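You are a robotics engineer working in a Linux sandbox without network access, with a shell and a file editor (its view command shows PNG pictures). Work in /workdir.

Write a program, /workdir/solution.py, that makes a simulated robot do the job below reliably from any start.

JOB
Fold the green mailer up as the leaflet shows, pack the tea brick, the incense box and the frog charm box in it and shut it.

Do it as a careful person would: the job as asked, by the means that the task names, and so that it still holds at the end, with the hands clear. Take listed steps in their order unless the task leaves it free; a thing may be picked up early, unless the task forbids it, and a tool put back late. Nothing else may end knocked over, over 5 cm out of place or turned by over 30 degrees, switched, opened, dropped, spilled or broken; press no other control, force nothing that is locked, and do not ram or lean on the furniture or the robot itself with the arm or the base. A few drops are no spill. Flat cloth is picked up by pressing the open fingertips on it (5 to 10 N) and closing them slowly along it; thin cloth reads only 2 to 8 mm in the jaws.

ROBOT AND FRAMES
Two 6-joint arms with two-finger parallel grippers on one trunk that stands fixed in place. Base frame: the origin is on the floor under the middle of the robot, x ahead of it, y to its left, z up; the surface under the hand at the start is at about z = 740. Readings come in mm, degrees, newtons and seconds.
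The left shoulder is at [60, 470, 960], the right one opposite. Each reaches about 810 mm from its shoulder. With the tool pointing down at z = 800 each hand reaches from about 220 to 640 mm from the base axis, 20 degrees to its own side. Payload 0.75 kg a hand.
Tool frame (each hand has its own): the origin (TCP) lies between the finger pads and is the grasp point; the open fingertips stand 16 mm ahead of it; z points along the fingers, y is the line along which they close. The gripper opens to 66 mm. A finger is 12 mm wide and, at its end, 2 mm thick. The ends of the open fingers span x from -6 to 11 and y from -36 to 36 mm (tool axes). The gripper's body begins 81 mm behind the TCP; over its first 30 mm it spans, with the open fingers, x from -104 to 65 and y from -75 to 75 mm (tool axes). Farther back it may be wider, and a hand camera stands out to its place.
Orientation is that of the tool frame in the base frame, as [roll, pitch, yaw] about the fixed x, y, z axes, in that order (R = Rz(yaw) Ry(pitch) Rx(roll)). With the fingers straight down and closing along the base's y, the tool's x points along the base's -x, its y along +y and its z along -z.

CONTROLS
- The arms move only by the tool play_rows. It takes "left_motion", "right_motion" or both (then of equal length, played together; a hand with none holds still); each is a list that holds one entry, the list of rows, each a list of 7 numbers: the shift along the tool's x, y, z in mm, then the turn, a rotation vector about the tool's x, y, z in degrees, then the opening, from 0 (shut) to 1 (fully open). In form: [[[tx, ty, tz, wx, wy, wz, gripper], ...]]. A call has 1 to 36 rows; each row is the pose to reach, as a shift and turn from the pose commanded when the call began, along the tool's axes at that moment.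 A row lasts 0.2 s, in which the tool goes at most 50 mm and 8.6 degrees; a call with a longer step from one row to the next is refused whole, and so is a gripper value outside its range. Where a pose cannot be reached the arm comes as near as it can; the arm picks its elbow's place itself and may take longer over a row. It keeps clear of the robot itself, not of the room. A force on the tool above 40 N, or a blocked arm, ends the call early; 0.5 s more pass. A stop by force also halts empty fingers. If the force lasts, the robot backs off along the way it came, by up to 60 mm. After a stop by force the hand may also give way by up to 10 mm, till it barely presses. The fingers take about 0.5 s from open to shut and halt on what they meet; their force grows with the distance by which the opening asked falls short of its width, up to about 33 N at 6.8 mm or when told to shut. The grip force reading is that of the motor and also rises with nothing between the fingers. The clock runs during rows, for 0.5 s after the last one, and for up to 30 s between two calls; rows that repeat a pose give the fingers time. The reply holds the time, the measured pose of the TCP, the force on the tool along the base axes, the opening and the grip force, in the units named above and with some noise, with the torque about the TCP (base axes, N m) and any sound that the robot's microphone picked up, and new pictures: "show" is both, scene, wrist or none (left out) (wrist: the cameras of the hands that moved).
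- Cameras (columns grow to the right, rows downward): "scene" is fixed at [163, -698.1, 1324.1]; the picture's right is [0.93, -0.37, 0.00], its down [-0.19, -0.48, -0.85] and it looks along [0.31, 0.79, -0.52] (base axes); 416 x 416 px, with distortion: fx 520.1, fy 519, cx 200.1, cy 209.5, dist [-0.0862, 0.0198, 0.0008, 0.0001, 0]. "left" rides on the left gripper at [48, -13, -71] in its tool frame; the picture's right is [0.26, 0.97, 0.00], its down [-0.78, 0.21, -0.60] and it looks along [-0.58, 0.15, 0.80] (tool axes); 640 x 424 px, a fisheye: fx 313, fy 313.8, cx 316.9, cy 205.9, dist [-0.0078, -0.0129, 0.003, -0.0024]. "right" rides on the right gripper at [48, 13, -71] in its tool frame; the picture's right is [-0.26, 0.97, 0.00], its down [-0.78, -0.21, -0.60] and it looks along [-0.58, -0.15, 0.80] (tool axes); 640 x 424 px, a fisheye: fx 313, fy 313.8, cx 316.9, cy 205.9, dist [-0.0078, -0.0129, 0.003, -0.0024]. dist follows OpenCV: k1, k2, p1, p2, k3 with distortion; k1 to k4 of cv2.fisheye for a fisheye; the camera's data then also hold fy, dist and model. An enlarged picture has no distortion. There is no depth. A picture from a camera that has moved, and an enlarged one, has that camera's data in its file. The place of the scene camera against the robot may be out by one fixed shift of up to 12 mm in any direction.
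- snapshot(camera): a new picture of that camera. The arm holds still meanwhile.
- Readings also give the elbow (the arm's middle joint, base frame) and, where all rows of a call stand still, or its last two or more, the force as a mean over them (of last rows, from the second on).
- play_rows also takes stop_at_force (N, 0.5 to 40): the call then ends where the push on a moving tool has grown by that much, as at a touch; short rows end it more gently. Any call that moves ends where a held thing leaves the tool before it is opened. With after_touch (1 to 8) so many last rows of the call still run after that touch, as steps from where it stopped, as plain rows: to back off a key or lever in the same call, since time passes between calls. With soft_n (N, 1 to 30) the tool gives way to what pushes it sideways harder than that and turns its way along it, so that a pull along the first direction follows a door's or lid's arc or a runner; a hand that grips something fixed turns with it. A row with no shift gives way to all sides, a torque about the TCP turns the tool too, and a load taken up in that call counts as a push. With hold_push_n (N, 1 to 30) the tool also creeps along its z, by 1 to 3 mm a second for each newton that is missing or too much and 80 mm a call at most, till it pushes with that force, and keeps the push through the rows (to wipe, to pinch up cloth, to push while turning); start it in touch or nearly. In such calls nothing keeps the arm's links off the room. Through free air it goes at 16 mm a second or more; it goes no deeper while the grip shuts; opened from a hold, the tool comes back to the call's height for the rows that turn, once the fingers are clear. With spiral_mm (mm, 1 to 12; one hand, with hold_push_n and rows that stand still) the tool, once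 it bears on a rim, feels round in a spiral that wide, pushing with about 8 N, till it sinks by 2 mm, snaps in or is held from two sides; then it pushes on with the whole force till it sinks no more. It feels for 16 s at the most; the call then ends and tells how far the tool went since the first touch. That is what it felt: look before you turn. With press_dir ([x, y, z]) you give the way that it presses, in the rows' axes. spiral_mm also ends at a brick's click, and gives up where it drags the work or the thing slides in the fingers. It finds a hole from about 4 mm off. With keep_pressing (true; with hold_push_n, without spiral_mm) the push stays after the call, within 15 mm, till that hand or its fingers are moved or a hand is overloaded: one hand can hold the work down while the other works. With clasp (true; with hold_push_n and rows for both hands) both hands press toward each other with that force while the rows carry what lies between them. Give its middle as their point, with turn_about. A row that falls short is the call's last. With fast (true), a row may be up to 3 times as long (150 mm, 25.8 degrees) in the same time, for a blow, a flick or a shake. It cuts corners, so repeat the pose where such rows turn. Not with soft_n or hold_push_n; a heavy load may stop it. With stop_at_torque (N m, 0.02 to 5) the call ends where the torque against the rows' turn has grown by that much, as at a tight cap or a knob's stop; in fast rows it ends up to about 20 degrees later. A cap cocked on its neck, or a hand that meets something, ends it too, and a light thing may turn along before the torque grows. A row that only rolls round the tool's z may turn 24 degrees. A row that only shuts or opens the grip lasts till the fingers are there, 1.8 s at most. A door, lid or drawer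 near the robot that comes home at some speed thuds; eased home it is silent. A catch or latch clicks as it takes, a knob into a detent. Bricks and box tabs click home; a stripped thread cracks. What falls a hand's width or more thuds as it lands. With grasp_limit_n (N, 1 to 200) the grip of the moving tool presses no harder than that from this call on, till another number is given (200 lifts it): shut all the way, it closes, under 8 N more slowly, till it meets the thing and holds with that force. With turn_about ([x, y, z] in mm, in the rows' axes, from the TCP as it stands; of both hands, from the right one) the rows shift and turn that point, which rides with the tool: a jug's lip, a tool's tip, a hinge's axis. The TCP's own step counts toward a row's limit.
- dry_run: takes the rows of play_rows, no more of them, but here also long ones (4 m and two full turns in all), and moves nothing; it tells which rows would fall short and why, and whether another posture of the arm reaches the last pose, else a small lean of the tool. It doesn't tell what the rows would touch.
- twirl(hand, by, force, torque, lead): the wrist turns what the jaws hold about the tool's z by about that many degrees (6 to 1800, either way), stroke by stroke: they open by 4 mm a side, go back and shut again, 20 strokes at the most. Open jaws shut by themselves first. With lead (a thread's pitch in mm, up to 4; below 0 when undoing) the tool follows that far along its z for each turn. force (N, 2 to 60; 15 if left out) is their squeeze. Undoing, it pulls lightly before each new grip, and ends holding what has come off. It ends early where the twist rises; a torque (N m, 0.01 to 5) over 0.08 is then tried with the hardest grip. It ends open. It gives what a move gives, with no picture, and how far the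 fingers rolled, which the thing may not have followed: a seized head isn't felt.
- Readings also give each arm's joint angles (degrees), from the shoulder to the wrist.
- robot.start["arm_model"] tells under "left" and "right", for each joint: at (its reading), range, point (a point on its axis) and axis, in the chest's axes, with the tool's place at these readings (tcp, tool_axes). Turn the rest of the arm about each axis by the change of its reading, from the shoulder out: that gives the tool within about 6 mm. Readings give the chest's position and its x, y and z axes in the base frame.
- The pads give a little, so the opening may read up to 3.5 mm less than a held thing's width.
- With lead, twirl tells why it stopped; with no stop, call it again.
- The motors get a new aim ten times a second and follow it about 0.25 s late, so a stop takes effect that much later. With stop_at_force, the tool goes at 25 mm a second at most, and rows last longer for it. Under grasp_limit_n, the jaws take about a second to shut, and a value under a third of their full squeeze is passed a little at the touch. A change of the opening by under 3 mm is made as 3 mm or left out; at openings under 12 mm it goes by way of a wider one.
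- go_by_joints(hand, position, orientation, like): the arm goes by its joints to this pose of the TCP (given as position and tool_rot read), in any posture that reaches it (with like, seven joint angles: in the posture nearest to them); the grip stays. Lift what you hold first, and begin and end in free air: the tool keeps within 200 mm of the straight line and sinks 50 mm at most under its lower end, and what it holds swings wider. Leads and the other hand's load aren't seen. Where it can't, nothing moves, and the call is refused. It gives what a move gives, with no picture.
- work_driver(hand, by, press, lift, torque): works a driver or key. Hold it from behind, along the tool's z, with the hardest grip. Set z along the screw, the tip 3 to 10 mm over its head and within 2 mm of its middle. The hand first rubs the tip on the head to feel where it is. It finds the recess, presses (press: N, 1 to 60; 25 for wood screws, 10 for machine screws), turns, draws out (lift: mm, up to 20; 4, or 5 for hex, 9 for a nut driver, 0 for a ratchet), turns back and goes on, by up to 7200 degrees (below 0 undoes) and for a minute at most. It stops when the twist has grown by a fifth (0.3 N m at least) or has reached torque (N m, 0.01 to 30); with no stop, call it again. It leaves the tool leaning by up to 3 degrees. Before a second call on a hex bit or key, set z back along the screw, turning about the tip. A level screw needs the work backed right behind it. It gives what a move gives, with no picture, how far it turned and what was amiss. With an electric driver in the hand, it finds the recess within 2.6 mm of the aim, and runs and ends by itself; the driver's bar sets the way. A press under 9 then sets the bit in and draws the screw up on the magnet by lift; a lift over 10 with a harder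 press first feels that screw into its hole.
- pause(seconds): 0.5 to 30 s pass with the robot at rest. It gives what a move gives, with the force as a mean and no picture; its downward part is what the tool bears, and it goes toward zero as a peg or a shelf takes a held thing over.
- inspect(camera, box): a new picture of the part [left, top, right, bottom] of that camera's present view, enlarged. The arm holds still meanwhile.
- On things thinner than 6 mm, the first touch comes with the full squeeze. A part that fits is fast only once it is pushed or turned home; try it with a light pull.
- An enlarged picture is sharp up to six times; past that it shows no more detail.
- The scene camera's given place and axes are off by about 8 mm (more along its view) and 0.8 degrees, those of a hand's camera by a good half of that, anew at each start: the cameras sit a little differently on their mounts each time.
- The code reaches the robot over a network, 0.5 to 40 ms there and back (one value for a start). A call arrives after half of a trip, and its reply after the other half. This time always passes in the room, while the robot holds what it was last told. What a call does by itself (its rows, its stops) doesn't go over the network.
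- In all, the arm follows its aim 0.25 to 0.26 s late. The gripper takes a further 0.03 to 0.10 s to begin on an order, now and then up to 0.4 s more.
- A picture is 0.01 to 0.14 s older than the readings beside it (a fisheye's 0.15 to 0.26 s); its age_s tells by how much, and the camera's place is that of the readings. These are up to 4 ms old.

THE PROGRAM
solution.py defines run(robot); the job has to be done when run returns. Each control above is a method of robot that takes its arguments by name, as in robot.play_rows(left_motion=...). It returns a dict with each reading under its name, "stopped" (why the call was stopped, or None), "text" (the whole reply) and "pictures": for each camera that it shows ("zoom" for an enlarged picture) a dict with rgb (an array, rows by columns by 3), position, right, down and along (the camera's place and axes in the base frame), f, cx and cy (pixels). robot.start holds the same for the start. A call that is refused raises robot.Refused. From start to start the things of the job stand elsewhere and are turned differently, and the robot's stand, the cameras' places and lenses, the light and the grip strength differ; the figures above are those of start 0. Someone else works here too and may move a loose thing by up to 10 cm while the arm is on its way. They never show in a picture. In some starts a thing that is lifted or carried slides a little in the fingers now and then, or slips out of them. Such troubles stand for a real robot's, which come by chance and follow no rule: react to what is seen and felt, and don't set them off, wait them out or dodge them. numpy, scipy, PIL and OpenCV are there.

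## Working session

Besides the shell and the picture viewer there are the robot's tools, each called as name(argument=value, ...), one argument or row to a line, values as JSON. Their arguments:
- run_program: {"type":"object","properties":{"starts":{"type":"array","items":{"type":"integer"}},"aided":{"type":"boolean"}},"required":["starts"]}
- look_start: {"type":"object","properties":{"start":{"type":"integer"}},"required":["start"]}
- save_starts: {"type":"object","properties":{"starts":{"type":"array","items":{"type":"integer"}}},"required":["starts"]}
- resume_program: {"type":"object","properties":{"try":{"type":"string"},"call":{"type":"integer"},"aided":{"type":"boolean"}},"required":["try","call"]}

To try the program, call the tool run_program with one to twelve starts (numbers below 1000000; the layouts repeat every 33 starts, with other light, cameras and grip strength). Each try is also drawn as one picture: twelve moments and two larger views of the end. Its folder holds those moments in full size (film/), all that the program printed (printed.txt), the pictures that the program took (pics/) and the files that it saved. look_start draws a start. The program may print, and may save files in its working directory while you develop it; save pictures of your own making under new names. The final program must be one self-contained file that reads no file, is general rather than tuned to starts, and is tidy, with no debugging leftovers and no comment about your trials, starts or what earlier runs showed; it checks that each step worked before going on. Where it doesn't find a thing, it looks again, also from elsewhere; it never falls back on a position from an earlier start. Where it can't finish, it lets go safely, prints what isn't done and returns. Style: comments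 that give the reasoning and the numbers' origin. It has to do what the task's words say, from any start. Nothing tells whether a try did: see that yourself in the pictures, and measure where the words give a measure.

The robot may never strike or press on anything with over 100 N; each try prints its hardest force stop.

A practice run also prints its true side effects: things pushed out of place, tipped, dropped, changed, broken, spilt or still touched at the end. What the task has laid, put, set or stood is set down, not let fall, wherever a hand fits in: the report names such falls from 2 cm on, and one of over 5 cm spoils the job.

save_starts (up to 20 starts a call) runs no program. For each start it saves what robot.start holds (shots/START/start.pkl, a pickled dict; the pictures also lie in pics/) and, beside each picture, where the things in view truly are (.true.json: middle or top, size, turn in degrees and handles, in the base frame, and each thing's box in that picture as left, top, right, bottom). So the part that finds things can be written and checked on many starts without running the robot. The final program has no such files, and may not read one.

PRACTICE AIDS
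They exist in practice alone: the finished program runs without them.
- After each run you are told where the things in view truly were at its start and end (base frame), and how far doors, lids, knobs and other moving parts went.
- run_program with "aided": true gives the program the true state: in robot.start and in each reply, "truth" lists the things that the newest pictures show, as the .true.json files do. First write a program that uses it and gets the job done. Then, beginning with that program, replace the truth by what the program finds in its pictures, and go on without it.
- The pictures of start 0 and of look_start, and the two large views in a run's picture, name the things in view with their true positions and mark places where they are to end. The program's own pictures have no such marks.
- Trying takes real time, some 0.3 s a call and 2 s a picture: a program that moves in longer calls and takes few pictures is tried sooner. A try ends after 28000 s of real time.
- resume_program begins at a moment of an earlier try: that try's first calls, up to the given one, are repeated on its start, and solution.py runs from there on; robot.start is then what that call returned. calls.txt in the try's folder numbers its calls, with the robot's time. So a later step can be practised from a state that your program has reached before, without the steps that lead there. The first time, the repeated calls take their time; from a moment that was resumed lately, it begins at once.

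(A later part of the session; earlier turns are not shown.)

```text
truly, at the end (base frame, mm): green mailer right wall top middle [396.0, -80.0, 809.0], turned to 88.3 degrees (shut 90.0, open 0.0); green mailer left wall top middle [401.0, 90.0, 808.0], turned to 94.1 degrees (shut 90.0, open 0.0); green mailer right outer wall middle [396.0, -84.0, 775.0], turned to 89.6 degrees (shut 90.0, open 0.0); green mailer right lid wing middle [398.0, -72.0, 782.0], turned to 91.0 degrees (shut 90.0, open 0.0); green mailer right inner wall middle [396.0, -77.0, 776.0], turned to 91.1 degrees (shut 90.0, open 0.0); green mailer left outer wall middle [401.0, 93.0, 775.0], turned to 89.6 degrees (shut 90.0, open 0.0); green mailer left lid wing middle [402.0, 81.0, 782.0], turned to 91.1 degrees (shut 90.0, open 0.0); green mailer left inner wall middle [400.0, 86.0, 775.0], turned to 85.3 degrees (shut 90.0, open 0.0); green mailer lid middle [398.0, 5.0, 806.0], turned to 91.5 degrees (shut 90.0, open 0.0); green mailer front wall middle [347.0, 6.0, 775.0], turned to 89.2 degrees (shut 90.0, open 0.0); green mailer tuck flap middle [350.0, 6.0, 774.0], turned to 88.1 degrees (shut 90.0, open 0.0); green mailer back wall middle [448.0, 3.0, 775.0], turned to 91.1 degrees (shut 90.0, open 0.0); small yellow cup middle [360.0, -450.0, 759.0], turned -90.0 degrees; small teal cup middle [450.0, -450.0, 759.0], turned -90.0 degrees; small white cup middle [540.0, -450.0, 759.0], turned -90.0 degrees; stepped side middle [475.0, -540.0, 811.0], turned -90.0 degrees
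truly, parts that move: green mailer right wall top turns from 90 (shut) to 0 (open) degrees: -0 at the start, -0.2 to 88.3 on the way, 88.3 at the end; green mailer right front ear turns from 90 (shut) to 0 (open) degrees: -0 at the start, -28.4 to 172 on the way, 89.4 at the end; green mailer right outer wall turns from 90 (shut) to 0 (open) degrees: -0 at the start, -0.1 to 90.4 on the way, 89.6 at the end; green mailer right inner wall turns from 90 (shut) to 0 (open) degrees: -0 at the start, -0 to 110.5 on the way, 91.1 at the end; green mailer left back ear turns from 90 (shut) to 0 (open) degrees: 0 at the start, -35.1 to 172 on the way, 89.5 at the end; green mailer back wall turns from 90 (shut) to 0 (open) degrees: -0 at the start, -0 to 150.9 on the way, 91.1 at the end; green mailer left outer wall turns from 90 (shut) to 0 (open) degrees: -0 at the start, -0 to 90.4 on the way, 89.6 at the end; green mailer left wall top turns from 90 (shut) to 0 (open) degrees: -0 at the start, -0.3 to 102 on the way, 94.1 at the end
The mailer is folded, packed and shut.

start 133: the program ran to its end; ended at 2156 s after 730 calls; force stops 0; side effects: none; picture: runs/126_start133/film.png
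truly, at the start (base frame, mm): green mailer middle [355.0, 115.0, 741.0], turned -117.0 degrees; tea brick middle [559.0, 344.0, 748.0], turned 152.0 degrees; green mailer inside top [358.0, 113.0, 743.0], turned -117.0 degrees; incense box middle [499.0, -146.0, 748.0], turned -55.0 degrees; frog charm box middle [588.0, -175.0, 748.0], turned -116.0 degrees; green mailer left outer wall middle [410.0, 224.0, 741.0], turned to -0.0 degrees (shut 90.0, open 0.0); green mailer left front ear middle [329.0, 248.0, 741.0], turned to -0.0 degrees (shut 90.0, open 0.0); green mailer right back ear middle [380.0, -18.0, 741.0], turned to 0.0 degrees (shut 90.0, open 0.0); green mailer right inner wall middle [267.0, -59.0, 741.0], turned to -0.0 degrees (shut 90.0, open 0.0); green mailer left wall top middle [426.0, 257.0, 741.0], turned to -0.0 degrees (shut 90.0, open 0.0); green mailer right wall top middle [284.0, -27.0, 741.0], turned to -0.0 degrees (shut 90.0, open 0.0); green mailer front wall middle [280.0, 153.0, 741.0], turned to 0.0 degrees (shut 90.0, open 0.0); green mailer left back ear middle [477.0, 174.0, 741.0], turned to 0.0 degrees (shut 90.0, open 0.0); green mailer right outer wall middle [300.0, 6.0, 741.0], turned to -0.0 degrees (shut 90.0, open 0.0); green mailer back wall middle [430.0, 77.0, 741.0], turned to -0.0 degrees (shut 90.0, open 0.0); green mailer right lid wing middle [457.0, -50.0, 741.0], turned to 0.0 degrees (shut 90.0, open 0.0)
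truly, at the end (base frame, mm): green mailer right wall top middle [390.0, -91.0, 808.0], turned to 94.8 degrees (shut 90.0, open 0.0); green mailer left wall top middle [390.0, 80.0, 808.0], turned to 94.7 degrees (shut 90.0, open 0.0); green mailer right outer wall middle [390.0, -94.0, 775.0], turned to 89.6 degrees (shut 90.0, open 0.0); green mailer right lid wing middle [392.0, -81.0, 782.0], turned to 94.8 degrees (shut 90.0, open 0.0); green mailer right inner wall middle [390.0, -87.0, 775.0], turned to 84.5 degrees (shut 90.0, open 0.0); green mailer left outer wall middle [390.0, 83.0, 775.0], turned to 89.6 degrees (shut 90.0, open 0.0); green mailer left lid wing middle [392.0, 71.0, 782.0], turned to 89.6 degrees (shut 90.0, open 0.0); green mailer left inner wall middle [390.0, 76.0, 775.0], turned to 84.6 degrees (shut 90.0, open 0.0); green mailer lid middle [390.0, -6.0, 806.0], turned to 91.5 degrees (shut 90.0, open 0.0); small yellow cup middle [360.0, -400.0, 759.0], turned -90.0 degrees; small teal cup middle [450.0, -400.0, 759.0], turned -90.0 degrees; green mailer front wall middle [339.0, -6.0, 775.0], turned to 89.2 degrees (shut 90.0, open 0.0); green mailer back wall middle [440.0, -6.0, 775.0], turned to 91.1 degrees (shut 90.0, open 0.0); small white cup middle [540.0, -400.0, 759.0], turned -90.0 degrees; stepped side middle [475.0, -490.0, 811.0], turned -90.0 degrees; board rest middle [475.0, -525.0, 749.0], turned -90.0 degrees
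truly, parts that move: green mailer left outer wall turns from 90 (shut) to 0 (open) degrees: -0 at the start, -0.3 to 90.5 on the way, 89.6 at the end; green mailer left front ear turns from 90 (shut) to 0 (open) degrees: -0 at the start, -27.7 to 171.9 on the way, 89.4 at the end; green mailer right back ear turns from 90 (shut) to 0 (open) degrees: 0 at the start, -33.9 to 169.8 on the way, 89.5 at the end; green mailer right inner wall turns from 90 (shut) to 0 (open) degrees: -0 at the start, -0 to 111.1 on the way, 84.5 at the end; green mailer left wall top turns from 90 (shut) to 0 (open) degrees: -0 at the start, -0.2 to 95.1 on the way, 94.7 at the end; green mailer right wall top turns from 90 (shut) to 0 (open) degrees: -0 at the start, -0.4 to 106 on the way, 94.8 at the end; green mailer front wall turns from 90 (shut) to 0 (open) degrees: 0 at the start, 0 to 148.7 on the way, 89.2 at the end; green mailer left back ear turns from 90 (shut) to 0 (open) degrees: 0 at the start, -33.9 to 171.3 on the way, 89.5 at the end
The mailer is folded, packed and shut.

start 135: the program ran to its end; ended at 2104 s after 711 calls; force stops 0; side effects: none; picture: runs/126_start135/film.png
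truly, at the start (base frame, mm): green mailer middle [342.0, 55.0, 741.0], turned -109.0 degrees; tea brick middle [579.0, 199.0, 748.0], turned -59.0 degrees; green mailer inside top [346.0, 54.0, 743.0], turned -109.0 degrees; incense box middle [560.0, -176.0, 748.0], turned -109.0 degrees; frog charm box middle [450.0, -203.0, 748.0], turned 82.0 degrees; green mailer right wall top middle [289.0, -94.0, 741.0], turned to -0.0 degrees (shut 90.0, open 0.0); green mailer right inner wall middle [277.0, -128.0, 741.0], turned to -0.0 degrees (shut 90.0, open 0.0); green mailer left front ear middle [299.0, 184.0, 741.0], turned to -0.0 degrees (shut 90.0, open 0.0); green mailer left outer wall middle [382.0, 171.0, 741.0], turned to -0.0 degrees (shut 90.0, open 0.0); green mailer right back ear middle [384.0, -73.0, 741.0], turned to 0.0 degrees (shut 90.0, open 0.0); green mailer right outer wall middle [301.0, -60.0, 741.0], turned to -0.0 degrees (shut 90.0, open 0.0); green mailer front wall middle [263.0, 83.0, 741.0], turned to 0.0 degrees (shut 90.0, open 0.0); green mailer left wall top middle [394.0, 205.0, 741.0], turned to -0.0 degrees (shut 90.0, open 0.0); green mailer left back ear middle [455.0, 129.0, 741.0], turned to 0.0 degrees (shut 90.0, open 0.0); green mailer left inner wall middle [406.0, 239.0, 741.0], turned to -0.0 degrees (shut 90.0, open 0.0); green mailer right lid wing middle [465.0, -95.0, 741.0], turned to 0.0 degrees (shut 90.0, open 0.0)
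truly, at the end (base frame, mm): green mailer right wall top middle [416.0, -92.0, 808.0], turned to 94.1 degrees (shut 90.0, open 0.0); green mailer left wall top middle [407.0, 78.0, 808.0], turned to 94.7 degrees (shut 90.0, open 0.0); green mailer right outer wall middle [416.0, -95.0, 775.0], turned to 89.6 degrees (shut 90.0, open 0.0); green mailer right lid wing middle [417.0, -83.0, 782.0], turned to 90.8 degrees (shut 90.0, open 0.0); green mailer right inner wall middle [416.0, -88.0, 775.0], turned to 85.3 degrees (shut 90.0, open 0.0); green mailer left outer wall middle [407.0, 82.0, 775.0], turned to 89.6 degrees (shut 90.0, open 0.0); green mailer left lid wing middle [409.0, 70.0, 782.0], turned to 90.1 degrees (shut 90.0, open 0.0); green mailer left inner wall middle [407.0, 75.0, 775.0], turned to 84.7 degrees (shut 90.0, open 0.0); green mailer lid middle [412.0, -7.0, 806.0], turned to 91.5 degrees (shut 90.0, open 0.0); green mailer front wall middle [361.0, -9.0, 775.0], turned to 89.2 degrees (shut 90.0, open 0.0); green mailer tuck flap middle [364.0, -9.0, 774.0], turned to 88.1 degrees (shut 90.0, open 0.0); green mailer back wall middle [461.0, -4.0, 775.0], turned to 91.1 degrees (shut 90.0, open 0.0); small yellow cup middle [360.0, -500.0, 759.0], turned -90.0 degrees; white mug lid middle [345.0, 490.0, 755.0], turned -90.0 degrees; small teal cup middle [450.0, -500.0, 759.0], turned -90.0 degrees; small white cup middle [540.0, -500.0, 759.0], turned -90.0 degrees
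truly, parts that move: green mailer right wall top turns from 90 (shut) to 0 (open) degrees: -0 at the start, -0.1 to 99.3 on the way, 94.1 at the end; green mailer right inner wall turns from 90 (shut) to 0 (open) degrees: -0 at the start, -0 to 111 on the way, 85.3 at the end; green mailer left front ear turns from 90 (shut) to 0 (open) degrees: -0 at the start, -27 to 172 on the way, 89.4 at the end; green mailer left outer wall turns from 90 (shut) to 0 (open) degrees: -0 at the start, -0 to 90.5 on the way, 89.6 at the end; green mailer right back ear turns from 90 (shut) to 0 (open) degrees: 0 at the start, -28.8 to 169.1 on the way, 89.5 at the end; green mailer right outer wall turns from 90 (shut) to 0 (open) degrees: -0 at the start, -0 to 90.4 on the way, 89.6 at the end; green mailer front wall turns from 90 (shut) to 0 (open) degrees: 0 at the start, 0 to 148.7 on the way, 89.2 at the end; green mailer left wall top turns from 90 (shut) to 0 (open) degrees: -0 at the start, -0.3 to 100 on the way, 94.7 at the end
The mailer is folded, packed and shut.

start 137: the program ran to its end; ended at 2041 s after 710 calls; force stops 0; side effects: none; picture: runs/126_start137/film.png
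truly, at the start (base frame, mm): green mailer middle [309.0, 30.0, 741.0], turned -84.0 degrees; tea brick middle [446.0, 246.0, 748.0], turned 71.0 degrees; green mailer inside top [313.0, 30.0, 743.0], turned -84.0 degrees; incense box middle [415.0, -252.0, 748.0], turned -166.0 degrees; frog charm box middle [293.0, -269.0, 748.0], turned 23.0 degrees; green mailer right inner wall middle [328.0, -164.0, 741.0], turned to -0.0 degrees (shut 90.0, open 0.0); small teal cup middle [400.0, -450.0, 759.0], turned -90.0 degrees; small white cup middle [490.0, -450.0, 759.0], turned -90.0 degrees; green mailer right wall top middle [324.0, -128.0, 741.0], turned to -0.0 degrees (shut 90.0, open 0.0); green mailer right back ear middle [401.0, -69.0, 741.0], turned to 0.0 degrees (shut 90.0, open 0.0); green mailer right outer wall middle [321.0, -92.0, 741.0], turned to -0.0 degrees (shut 90.0, open 0.0); small yellow cup middle [310.0, -450.0, 759.0], turned -90.0 degrees; green mailer left outer wall middle [296.0, 151.0, 741.0], turned to -0.0 degrees (shut 90.0, open 0.0); green mailer right lid wing middle [484.0, -55.0, 741.0], turned to 0.0 degrees (shut 90.0, open 0.0); green mailer left front ear middle [216.0, 128.0, 741.0], turned to -0.0 degrees (shut 90.0, open 0.0); green mailer left wall top middle [293.0, 188.0, 741.0], turned to -0.0 degrees (shut 90.0, open 0.0)
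truly, at the end (base frame, mm): green mailer left wall top middle [393.0, 83.0, 808.0], turned to 94.8 degrees (shut 90.0, open 0.0); green mailer right wall top middle [396.0, -88.0, 808.0], turned to 94.8 degrees (shut 90.0, open 0.0); green mailer left outer wall middle [393.0, 86.0, 775.0], turned to 89.6 degrees (shut 90.0, open 0.0); green mailer left lid wing middle [395.0, 74.0, 782.0], turned to 91.1 degrees (shut 90.0, open 0.0); green mailer right outer wall middle [396.0, -91.0, 775.0], turned to 89.6 degrees (shut 90.0, open 0.0); green mailer left inner wall middle [393.0, 79.0, 775.0], turned to 84.6 degrees (shut 90.0, open 0.0); green mailer right lid wing middle [398.0, -78.0, 782.0], turned to 93.5 degrees (shut 90.0, open 0.0); green mailer right inner wall middle [396.0, -84.0, 775.0], turned to 84.5 degrees (shut 90.0, open 0.0); green mailer lid middle [395.0, -2.0, 806.0], turned to 91.4 degrees (shut 90.0, open 0.0); green mailer front wall middle [344.0, -3.0, 775.0], turned to 89.2 degrees (shut 90.0, open 0.0); green mailer tuck flap middle [347.0, -3.0, 774.0], turned to 88.2 degrees (shut 90.0, open 0.0); green mailer back wall middle [444.0, -2.0, 775.0], turned to 91.1 degrees (shut 90.0, open 0.0); small teal cup middle [400.0, -450.0, 759.0], turned -90.0 degrees; small yellow cup middle [310.0, -450.0, 759.0], turned -90.0 degrees; small white cup middle [490.0, -450.0, 759.0], turned -90.0 degrees; leaflet middle [695.0, 146.0, 873.0], turned -81.0 degrees
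truly, parts that move: green mailer right inner wall turns from 90 (shut) to 0 (open) degrees: -0 at the start, -0 to 112.1 on the way, 84.5 at the end; green mailer right wall top turns from 90 (shut) to 0 (open) degrees: -0 at the start, -0.3 to 100.7 on the way, 94.8 at the end; green mailer right back ear turns from 90 (shut) to 0 (open) degrees: 0 at the start, -32.8 to 168.1 on the way, 89.5 at the end; green mailer right outer wall turns from 90 (shut) to 0 (open) degrees: -0 at the start, -0.1 to 90.4 on the way, 89.6 at the end; green mailer left outer wall turns from 90 (shut) to 0 (open) degrees: -0 at the start, -0 to 90.4 on the way, 89.6 at the end; green mailer right lid wing turns from 90 (shut) to 0 (open) degrees: 0 at the start, 0 to 168 on the way, 93.5 at the end; green mailer left front ear turns from 90 (shut) to 0 (open) degrees: -0 at the start, -27.3 to 172 on the way, 89.4 at the end; green mailer left wall top turns from 90 (shut) to 0 (open) degrees: -0 at the start, -0.3 to 107.6 on the way, 94.8 at the end
The mailer is folded, packed and shut.

start 138: the program ran to its end; ended at 2088 s after 725 calls; force stops 0; side effects: none; picture: runs/126_start138/film.png
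truly, at the start (base frame, mm): green mailer middle [260.0, 7.0, 741.0], turned -93.0 degrees; tea brick middle [424.0, 247.0, 748.0], turned -97.0 degrees; green mailer inside top [264.0, 6.0, 743.0], turned -93.0 degrees; incense box middle [340.0, -283.0, 748.0], turned -109.0 degrees; frog charm box middle [465.0, -219.0, 748.0], turned 24.0 degrees; green mailer right back ear middle [336.0, -105.0, 741.0], turned to 0.0 degrees (shut 90.0, open 0.0); green mailer right lid wing middle [419.0, -105.0, 741.0], turned to 0.0 degrees (shut 90.0, open 0.0); green mailer right inner wall middle [248.0, -188.0, 741.0], turned to -0.0 degrees (shut 90.0, open 0.0); green mailer right wall top middle [250.0, -152.0, 741.0], turned to -0.0 degrees (shut 90.0, open 0.0); green mailer left back ear middle [348.0, 108.0, 741.0], turned to 0.0 degrees (shut 90.0, open 0.0); green mailer right outer wall middle [252.0, -115.0, 741.0], turned to -0.0 degrees (shut 90.0, open 0.0); green mailer left outer wall middle [267.0, 128.0, 741.0], turned to -0.0 degrees (shut 90.0, open 0.0); green mailer left wall top middle [269.0, 165.0, 741.0], turned to -0.0 degrees (shut 90.0, open 0.0); green mailer left lid wing middle [431.0, 98.0, 741.0], turned to 0.0 degrees (shut 90.0, open 0.0); green mailer back wall middle [344.0, 1.0, 741.0], turned to -0.0 degrees (shut 90.0, open 0.0); green mailer left inner wall middle [271.0, 201.0, 741.0], turned to -0.0 degrees (shut 90.0, open 0.0)
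truly, at the end (base frame, mm): green mailer left wall top middle [403.0, 88.0, 808.0], turned to 94.7 degrees (shut 90.0, open 0.0); green mailer right wall top middle [403.0, -82.0, 809.0], turned to 89.8 degrees (shut 90.0, open 0.0); green mailer left outer wall middle [403.0, 92.0, 775.0], turned to 89.6 degrees (shut 90.0, open 0.0); green mailer left lid wing middle [405.0, 78.0, 782.0], turned to 94.0 degrees (shut 90.0, open 0.0); green mailer right outer wall middle [403.0, -86.0, 775.0], turned to 89.6 degrees (shut 90.0, open 0.0); green mailer left inner wall middle [403.0, 84.0, 775.0], turned to 84.7 degrees (shut 90.0, open 0.0); green mailer right lid wing middle [405.0, -73.0, 782.0], turned to 91.7 degrees (shut 90.0, open 0.0); green mailer right inner wall middle [403.0, -78.0, 776.0], turned to 89.6 degrees (shut 90.0, open 0.0); green mailer lid middle [403.0, 3.0, 806.0], turned to 91.5 degrees (shut 90.0, open 0.0); green mailer front wall middle [352.0, 3.0, 775.0], turned to 89.2 degrees (shut 90.0, open 0.0); green mailer tuck flap middle [355.0, 3.0, 774.0], turned to 88.1 degrees (shut 90.0, open 0.0); green mailer back wall middle [453.0, 3.0, 775.0], turned to 91.1 degrees (shut 90.0, open 0.0); small teal cup middle [400.0, -450.0, 759.0], turned -90.0 degrees; small yellow cup middle [310.0, -450.0, 759.0], turned -90.0 degrees; small white cup middle [490.0, -450.0, 759.0], turned -90.0 degrees; stepped side middle [425.0, -540.0, 811.0], turned -90.0 degrees
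truly, parts that move: green mailer right back ear turns from 90 (shut) to 0 (open) degrees: 0 at the start, -31.3 to 171.6 on the way, 89.5 at the end; green mailer right lid wing turns from 90 (shut) to 0 (open) degrees: 0 at the start, -0.9 to 167.9 on the way, 91.7 at the end; green mailer right inner wall turns from 90 (shut) to 0 (open) degrees: -0 at the start, -0 to 111.9 on the way, 89.6 at the end; green mailer right wall top turns from 90 (shut) to 0 (open) degrees: -0 at the start, -0.3 to 103.1 on the way, 89.8 at the end; green mailer left back ear turns from 90 (shut) to 0 (open) degrees: 0 at the start, -31.3 to 171.2 on the way, 89.5 at the end; green mailer right outer wall turns from 90 (shut) to 0 (open) degrees: -0 at the start, -0 to 90.4 on the way, 89.6 at the end; green mailer left outer wall turns from 90 (shut) to 0 (open) degrees: -0 at the start, -0.6 to 90.6 on the way, 89.6 at the end; green mailer left wall top turns from 90 (shut) to 0 (open) degrees: -0 at the start, -0.5 to 96.2 on the way, 94.7 at the end
The mailer is folded, packed and shut.

start 139: the program ran to its end; ended at 2433 s after 851 calls; force stops 0; side effects: none; picture: runs/126_start139/film.png
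truly, at the start (base frame, mm): green mailer middle [317.0, 63.0, 741.0], turned -125.0 degrees; tea brick middle [414.0, 347.0, 748.0], turned -149.0 degrees; green mailer inside top [320.0, 61.0, 743.0], turned -125.0 degrees; incense box middle [614.0, -191.0, 748.0], turned 3.0 degrees; frog charm box middle [319.0, -303.0, 748.0], turned 161.0 degrees; green mailer left outer wall middle [387.0, 163.0, 741.0], turned to -0.0 degrees (shut 90.0, open 0.0); green mailer left front ear middle [311.0, 198.0, 741.0], turned to -0.0 degrees (shut 90.0, open 0.0); green mailer front wall middle [248.0, 111.0, 741.0], turned to 0.0 degrees (shut 90.0, open 0.0); green mailer right back ear middle [323.0, -72.0, 741.0], turned to 0.0 degrees (shut 90.0, open 0.0); green mailer right lid wing middle [394.0, -116.0, 741.0], turned to 0.0 degrees (shut 90.0, open 0.0); green mailer left wall top middle [408.0, 193.0, 741.0], turned to -0.0 degrees (shut 90.0, open 0.0); green mailer left back ear middle [446.0, 103.0, 741.0], turned to 0.0 degrees (shut 90.0, open 0.0); green mailer back wall middle [386.0, 14.0, 741.0], turned to -0.0 degrees (shut 90.0, open 0.0); green mailer left inner wall middle [429.0, 222.0, 741.0], turned to -0.0 degrees (shut 90.0, open 0.0); green mailer right wall top middle [226.0, -67.0, 741.0], turned to -0.0 degrees (shut 90.0, open 0.0); green mailer right inner wall middle [205.0, -97.0, 741.0], turned to -0.0 degrees (shut 90.0, open 0.0)
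truly, at the end (base frame, mm): green mailer left wall top middle [397.0, 81.0, 809.0], turned to 87.2 degrees (shut 90.0, open 0.0); green mailer right wall top middle [391.0, -90.0, 809.0], turned to 90.0 degrees (shut 90.0, open 0.0); green mailer left outer wall middle [397.0, 84.0, 775.0], turned to 89.6 degrees (shut 90.0, open 0.0); green mailer left lid wing middle [399.0, 70.0, 782.0], turned to 94.4 degrees (shut 90.0, open 0.0); green mailer left inner wall middle [397.0, 77.0, 776.0], turned to 92.2 degrees (shut 90.0, open 0.0); green mailer right outer wall middle [390.0, -93.0, 775.0], turned to 89.6 degrees (shut 90.0, open 0.0); green mailer right lid wing middle [393.0, -80.0, 782.0], turned to 94.5 degrees (shut 90.0, open 0.0); green mailer right inner wall middle [391.0, -86.0, 776.0], turned to 89.4 degrees (shut 90.0, open 0.0); green mailer lid middle [394.0, -5.0, 806.0], turned to 91.5 degrees (shut 90.0, open 0.0); green mailer front wall middle [343.0, -3.0, 775.0], turned to 89.2 degrees (shut 90.0, open 0.0); green mailer tuck flap middle [346.0, -3.0, 774.0], turned to 88.1 degrees (shut 90.0, open 0.0); green mailer back wall middle [444.0, -6.0, 775.0], turned to 91.1 degrees (shut 90.0, open 0.0); small yellow cup middle [360.0, -450.0, 759.0], turned -90.0 degrees; small teal cup middle [450.0, -450.0, 759.0], turned -90.0 degrees; small white cup middle [540.0, -450.0, 759.0], turned -90.0 degrees; white mug lid middle [345.0, 540.0, 755.0], turned -90.0 degrees
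truly, parts that move: green mailer left outer wall turns from 90 (shut) to 0 (open) degrees: -0 at the start, -0.1 to 90.4 on the way, 89.6 at the end; green mailer left front ear turns from 90 (shut) to 0 (open) degrees: -0 at the start, -27.1 to 172 on the way, 89.4 at the end; green mailer front wall turns from 90 (shut) to 0 (open) degrees: 0 at the start, 0 to 148.5 on the way, 89.2 at the end; green mailer right back ear turns from 90 (shut) to 0 (open) degrees: 0 at the start, -32.9 to 165.8 on the way, 89.4 at the end; green mailer right lid wing turns from 90 (shut) to 0 (open) degrees: 0 at the start, 0 to 172 on the way, 94.5 at the end; green mailer left wall top turns from 90 (shut) to 0 (open) degrees: -0 at the start, -0.3 to 97.3 on the way, 87.2 at the end; green mailer left back ear turns from 90 (shut) to 0 (open) degrees: 0 at the start, -32.9 to 170.6 on the way, 89.5 at the end; green mailer back wall turns from 90 (shut) to 0 (open) degrees: -0 at the start, -0 to 150.3 on the way, 91.1 at the end
The mailer is folded, packed and shut.

start 140: the program ran to its end; ended at 2286 s after 769 calls; force stops 0; side effects: none; picture: runs/126_start140/film.png
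truly, at the start (base frame, mm): green mailer middle [319.0, 35.0, 741.0], turned -99.0 degrees; tea brick middle [484.0, 343.0, 748.0], turned -163.0 degrees; green mailer inside top [323.0, 34.0, 743.0], turned -99.0 degrees; incense box middle [452.0, -265.0, 748.0], turned -13.0 degrees; frog charm box middle [531.0, -176.0, 748.0], turned 119.0 degrees; green mailer left outer wall middle [339.0, 155.0, 741.0], turned to -0.0 degrees (shut 90.0, open 0.0); green mailer left wall top middle [345.0, 191.0, 741.0], turned to -0.0 degrees (shut 90.0, open 0.0); green mailer left front ear middle [255.0, 154.0, 741.0], turned to -0.0 degrees (shut 90.0, open 0.0); green mailer left back ear middle [418.0, 127.0, 741.0], turned to 0.0 degrees (shut 90.0, open 0.0); green mailer left inner wall middle [351.0, 227.0, 741.0], turned to -0.0 degrees (shut 90.0, open 0.0); green mailer front wall middle [236.0, 49.0, 741.0], turned to 0.0 degrees (shut 90.0, open 0.0); green mailer back wall middle [402.0, 21.0, 741.0], turned to -0.0 degrees (shut 90.0, open 0.0); green mailer left lid wing middle [499.0, 108.0, 741.0], turned to 0.0 degrees (shut 90.0, open 0.0); green mailer lid middle [483.0, 7.0, 741.0], turned to -0.0 degrees (shut 90.0, open 0.0); green mailer right front ear middle [220.0, -57.0, 741.0], turned to -0.0 degrees (shut 90.0, open 0.0); green mailer right outer wall middle [299.0, -86.0, 741.0], turned to -0.0 degrees (shut 90.0, open 0.0)
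truly, at the end (base frame, mm): green mailer left wall top middle [391.0, 84.0, 809.0], turned to 84.6 degrees (shut 90.0, open 0.0); green mailer right wall top middle [392.0, -86.0, 808.0], turned to 94.7 degrees (shut 90.0, open 0.0); green mailer left outer wall middle [391.0, 87.0, 775.0], turned to 89.6 degrees (shut 90.0, open 0.0); green mailer left lid wing middle [393.0, 75.0, 782.0], turned to 92.9 degrees (shut 90.0, open 0.0); green mailer left inner wall middle [391.0, 80.0, 777.0], turned to 94.7 degrees (shut 90.0, open 0.0); green mailer right outer wall middle [392.0, -90.0, 775.0], turned to 89.6 degrees (shut 90.0, open 0.0); green mailer right lid wing middle [393.0, -76.0, 782.0], turned to 94.0 degrees (shut 90.0, open 0.0); green mailer right inner wall middle [392.0, -82.0, 775.0], turned to 84.7 degrees (shut 90.0, open 0.0); green mailer lid middle [391.0, -1.0, 806.0], turned to 91.5 degrees (shut 90.0, open 0.0); small yellow cup middle [360.0, -400.0, 759.0], turned -90.0 degrees; small teal cup middle [450.0, -400.0, 759.0], turned -90.0 degrees; green mailer front wall middle [340.0, -1.0, 775.0], turned to 89.2 degrees (shut 90.0, open 0.0); green mailer back wall middle [441.0, -1.0, 775.0], turned to 91.1 degrees (shut 90.0, open 0.0); small white cup middle [540.0, -400.0, 759.0], turned -90.0 degrees; stepped side middle [475.0, -490.0, 811.0], turned -90.0 degrees; board rest middle [475.0, -525.0, 749.0], turned -90.0 degrees
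truly, parts that move: green mailer left outer wall turns from 90 (shut) to 0 (open) degrees: -0 at the start, -0.3 to 92.3 on the way, 89.6 at the end; green mailer left wall top turns from 90 (shut) to 0 (open) degrees: -0 at the start, -0.4 to 89.1 on the way, 84.6 at the end; green mailer left front ear turns from 90 (shut) to 0 (open) degrees: -0 at the start, -29.3 to 172 on the way, 89.4 at the end; green mailer left back ear turns from 90 (shut) to 0 (open) degrees: 0 at the start, -29 to 170.2 on the way, 89.5 at the end; green mailer left inner wall turns from 90 (shut) to 0 (open) degrees: -0 at the start, -0 to 112.6 on the way, 94.7 at the end; green mailer front wall turns from 90 (shut) to 0 (open) degrees: 0 at the start, 0 to 149.4 on the way, 89.2 at the end; green mailer back wall turns from 90 (shut) to 0 (open) degrees: -0 at the start, -0 to 149.2 on the way, 91.1 at the end; green mailer left lid wing turns from 90 (shut) to 0 (open) degrees: 0 at the start, 0 to 170.6 on the way, 92.9 at the end
A setback in raising the side walls and rolling them in: a move was cut short: out of reach.
A setback in raising the side walls and rolling them in: a move was cut short: out of reach.
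The mailer is folded, packed and shut.
```

```bash
cd /workdir; cmp solution.py dev/solution_126.py && echo same; python3 dev/inside.py 126; ls -la tmp/in.png; ls runs | tail -15
```

```text
same
-rw-r--r-- 1 agent agent 1319396 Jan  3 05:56 tmp/in.png
124_start126
124_start127
125_start122
126_start128
126_start129
126_start130
126_start131
126_start132
126_start133
126_start135
126_start137
126_start138
126_start139
126_start140
126_start155
```

```bash
cd /workdir; cat runs/126_start140/printed.txt | head -60; grep -n -i "reach\|short" runs/126_start140/calls.txt | head -20; wc -l runs/126_start140/calls.txt
```

```text
A setback in raising the side walls and rolling them in: a move was cut short: out of reach.
A setback in raising the side walls and rolling them in: a move was cut short: out of reach.
The mailer is folded, packed and shut.
769 runs/126_start140/calls.txt
```

View /workdir/tmp/in.png

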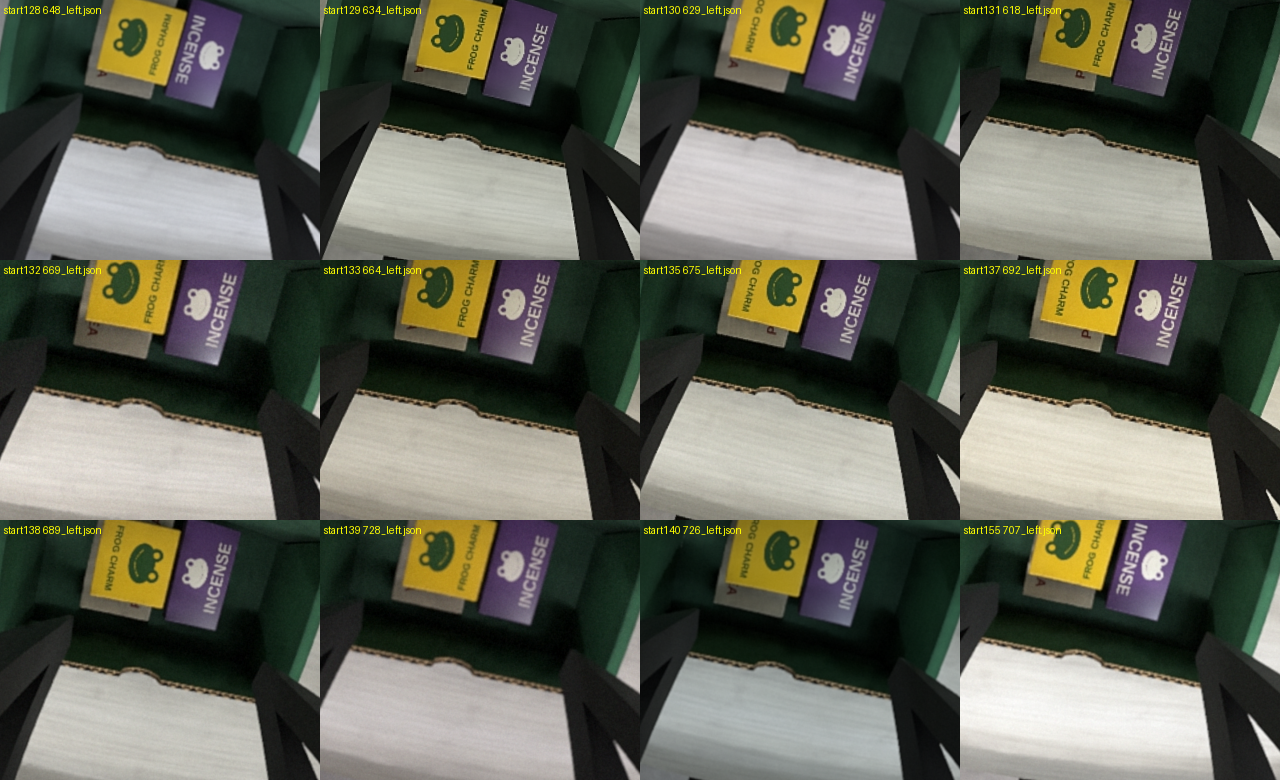

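```bash
cd /workdir; head -30 runs/126_start140/calls.txt | cut -c1-220; grep -n "out of reach" solution.py; ls runs/126_start140 runs/126_start140/film
```

```text
1 0.8 s go_by_joints
2 1.5 s go_by_joints
3 6.1 s play_rows
4 9.3 s play_rows
5 9.3 s snapshot
6 15.7 s play_rows
7 15.8 s snapshot
8 19.2 s play_rows
9 19.2 s snapshot
10 26.4 s play_rows
11 26.4 s snapshot
12 30.0 s play_rows
13 30.1 s snapshot
14 37.7 s play_rows
15 37.7 s snapshot
16 45.6 s play_rows
17 47.3 s play_rows
18 47.4 s snapshot
19 51.6 s play_rows
20 51.6 s snapshot
21 57.6 s play_rows
22 57.7 s snapshot
23 61.9 s play_rows
24 61.9 s snapshot
25 65.3 s play_rows
26 69.5 s play_rows
27 69.5 s snapshot
28 75.9 s play_rows
29 76.0 s snapshot
30 79.4 s play_rows
977:                raise Trouble(f'a move was cut short: {reply["stopped"] or "out of reach"}')
1337:                raise Trouble('the mailer lies out of reach')
1864:                raise Trouble(f'the {item.name} lies out of reach')
1928:        will put out of reach."""
runs/126_start140:
calls.txt
film
film.png
pics
printed.txt
solution.py

runs/126_start140/film:
00_0s.png
01_65s.png
02_142s.png
03_211s.png
04_330s.png
05_517s.png
06_795s.png
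07_1045s.png
08_1289s.png
09_1508s.png
10_1872s.png
11_2286s.png
```

```bash
cd /workdir; sed -n 925,1060p solution.py
```

```text
        """Plays rows for one or both arms ({arm: rows}), after checking that the hands miss each other."""
        count = max(map(len, tracks.values())) + 3  # the last rows let the arms settle
        tracks = {arm: rows + rows[-1:] * (count - len(rows)) for arm, rows in tracks.items()}
        for k in range(count - 3):
            states = [tracks[arm][k] if arm in tracks else (arm.goal, arm.grip) for arm in self.arms.values()]
            left, right = [(*arm.pose(state[0]), state[1]) for arm, state in zip(self.arms.values(), states)]
            if hand_distance(*left, hand_points(*right)) < 3:
                raise Trouble('the hands would meet')
        commands = {}
        for arm, rows in tracks.items():
            commands[arm], since, heading, still = [(arm.sent, arm.grip)], arm.goal.copy(), np.zeros(6), 0
            for q, grip, arm.push in rows:
                # Friction opposes the way that each joint goes. At rest it fades, and a lead kept up against it
                # would turn into some 10 N on whatever the hand touches.
                still = still + 1 if np.allclose(q, arm.goal, atol=1e-3) else 0
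                went = np.abs(q - since) > .05
                heading[went], since[went], arm.goal = np.sign(q - since)[went], q[went], q
                heading *= still < 2
                commands[arm].append((arm.command(q, heading), grip))
        # A row may go 50 mm and 8.6 degrees; longer ones are split, for both arms alike.
        rows = {arm: [] for arm in tracks}
        for k in range(count):
            ends = [(*arm.chain(c[k][0])[:2], *arm.chain(c[k + 1][0])[:2]) for arm, c in commands.items()]
            parts = max(1, *(max(norm(b - a) / 45, norm(turn_of(m.T @ n)) / 8) for a, m, b, n in ends))
            for arm, c in commands.items():
                rows[arm] += [(c[k][0] + s * (c[k + 1][0] - c[k][0]), c[k + 1][1]) for s in steps(0, 1, 1 / parts)]
        first, count = 0, len(rows[arm])
        while first < count:
            motions = {}
            for arm in rows:
                start, axes = arm.chain(arm.sent)[:2]
                motion = []
                for arm.sent, arm.grip in rows[arm][first:first + 36]:
                    tcp, tool = arm.chain(arm.sent)[:2]
                    row = np.r_[axes.T @ (tcp - start), turn_of(axes.T @ tool), np.clip(arm.grip, 0, 1)]
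                    motion.append(row.tolist())
                motions[arm.name + '_motion'] = [motion]
            try:
                reply = self.call('play_rows', **motions, **options)
            except self.robot.Refused as refusal:
                reply = {'stopped': str(refusal), 'text': ''}
            slipped = re.search(r'row (\d+).*held thing left', reply['text'])
            first += int(slipped[1]) if slipped else 36
            if slipped and slips:
                # Card that gives way between the fingers counts as a lost grasp, which slackens both arms.
                first = min(first, count - 1)
                for arm in sorted(self.arms.values(), key=lambda arm: arm in rows):
                    self.anchor(arm, rows[arm][first - 1][0] if arm in rows else arm.sent)
            elif reply['stopped'] or 'short' in reply['text']:
                for arm in self.arms.values():
                    self.anchor(arm)
                    arm.grip = 0 if arm.load else arm.gap / 66
                raise Trouble(f'a move was cut short: {reply["stopped"] or "out of reach"}')

    def go(self, arm, *poses, speed=15, spin=5, **options):
        self.play({arm: self.track(arm, poses, speed, spin)}, **options)

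    def go_both(self, own, other, speed=15, spin=5):
        self.play({arm: self.track(arm, poses, speed, spin) for arm, poses in ((self.own, own), (self.other, other))})

    def obstacles(self, arm, without=()):
        """Points on all that the arm has to miss: the mailer, the other things and the other arm."""
        other = self.arms[-arm.sign]
        elbow, wrist = other.chain(other.goal)[2][2:4]
        clouds = [points for name, points in self.things.items() if name not in without]
        clouds += [hand_points(*other.pose(other.goal), other.grip)]
        clouds += [np.linspace(elbow, wrist, 15) + 30 * way for way in (X, -X, UP, -UP)]
        return np.vstack(clouds + ([self.mailer.cloud()] if self.mailer else []))

    def room(self, arm, q, grip, cloud):
        """The hand's distance from the nearest obstacle, from the table and from what surrounds the work."""
        tcp, axes = arm.pose(q)
        points = hand_points(tcp, axes, grip)
        return min(hand_distance(tcp, axes, grip, cloud), deck_distance(points) - 8, points[:, 2].min() - TABLE,
                   leaflet_distance(points) + 15, clutter_distance(points) + 15)

    def route(self, arm, goal, grips):
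        """Joints, a row apart, that lead to the goal through free air. Two trees of ways are grown from the two ends
        toward random postures till they meet; then corners are cut. Only near a tight end may the way be tight."""
        cloud, ends, dice = self.obstacles(arm), (arm.goal, goal), np.random.default_rng(0)
        rooms = [self.room(arm, end, grip, cloud) for end, grip in zip(ends, grips)]

        def rows_apart(a, b):
            return np.abs((b - a) * self.PACE).max(-1)

        def leg(a, b):
            """The part of the straight way that is free, and whether that is all of it."""
            way = [a + k * (b - a) for k in steps(0, 1, 1 / max(rows_apart(a, b), 1))]
            for k, q in enumerate(way):
                spans = [rows_apart(q, end) for end in ends]
                need = min(25, *(room - .3 * min(abs(room), 25) + 2.5 * max(span - 1, 0)
                                 for room, span in zip(rooms, spans)))
                grip = grips[np.argmin(spans)] if min(spans) < 3 else max(grips)
                if arm.margin(q) < 1 or q[2] - arm.kink < 15 or self.room(arm, q, grip, cloud) < need:
                    return way[:k], False
            return way, True

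        def grow(tree, target):
            way = tree[np.argmin(rows_apart(np.array([way[-1] for way in tree]), target))]
            more, whole = leg(way[-1], target)
            tree += [way + more[:k + 1] for k in range(len(more))]
            return way + more, whole

        trees = [[[end]] for end in ends]
        for k in range(600):
            near = (ends[k % 2], self.PARK)[k % 6 > 3]
            first, _ = grow(trees[k % 2], near + dice.normal(size=6) * (k > 1) * dice.uniform(1, 12) / self.PACE)
            second, met = grow(trees[1 - k % 2], first[-1])
            if met:
                rest, way = (first + second[-2::-1])[::1 - 2 * (k % 2)], [arm.goal]
                while len(rest) > 1:
                    cuts = ((n, *leg(rest[0], rest[n])) for n in range(len(rest) - 1, 1, -2))
                    n, more, _ = next((cut for cut in cuts if cut[2]), (1, rest[1:2], True))
                    way, rest = way + more, rest[n:]
                return way[1:]
        raise Trouble(f'no free way for the {arm.name} hand')

    def swing(self, arm, q, grip):
        """Goes to the joints q through free air."""
        if np.allclose(arm.goal, q) and arm.grip == grip:
            return
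        way, jump = self.route(arm, q, (arm.grip, grip)), False
        changing = min(2, len(way) / 2 - 2), max(len(way) - 4, len(way) / 2 - 1)  # the jaws keep still near the ends
        rows = zip(way, np.interp(range(len(way)), changing, (arm.grip, grip)), [NONE] * len(way))
        # Rows cannot take the wrist through its stretched posture, so those parts are done by joints.
        for stretched, part in itertools.groupby(rows, key=lambda row: abs(row[0][4]) < 15):
            part = list(part)
            if jump:
                self.by_joints(arm, part[0][0])
                arm.goal = part[0][0]
            if not stretched:
                self.play({arm: part})
            jump = stretched

    def rehearse(self, arm, poses):
        """The best posture for a stroke: degrees to spare along it, and its rows."""
```

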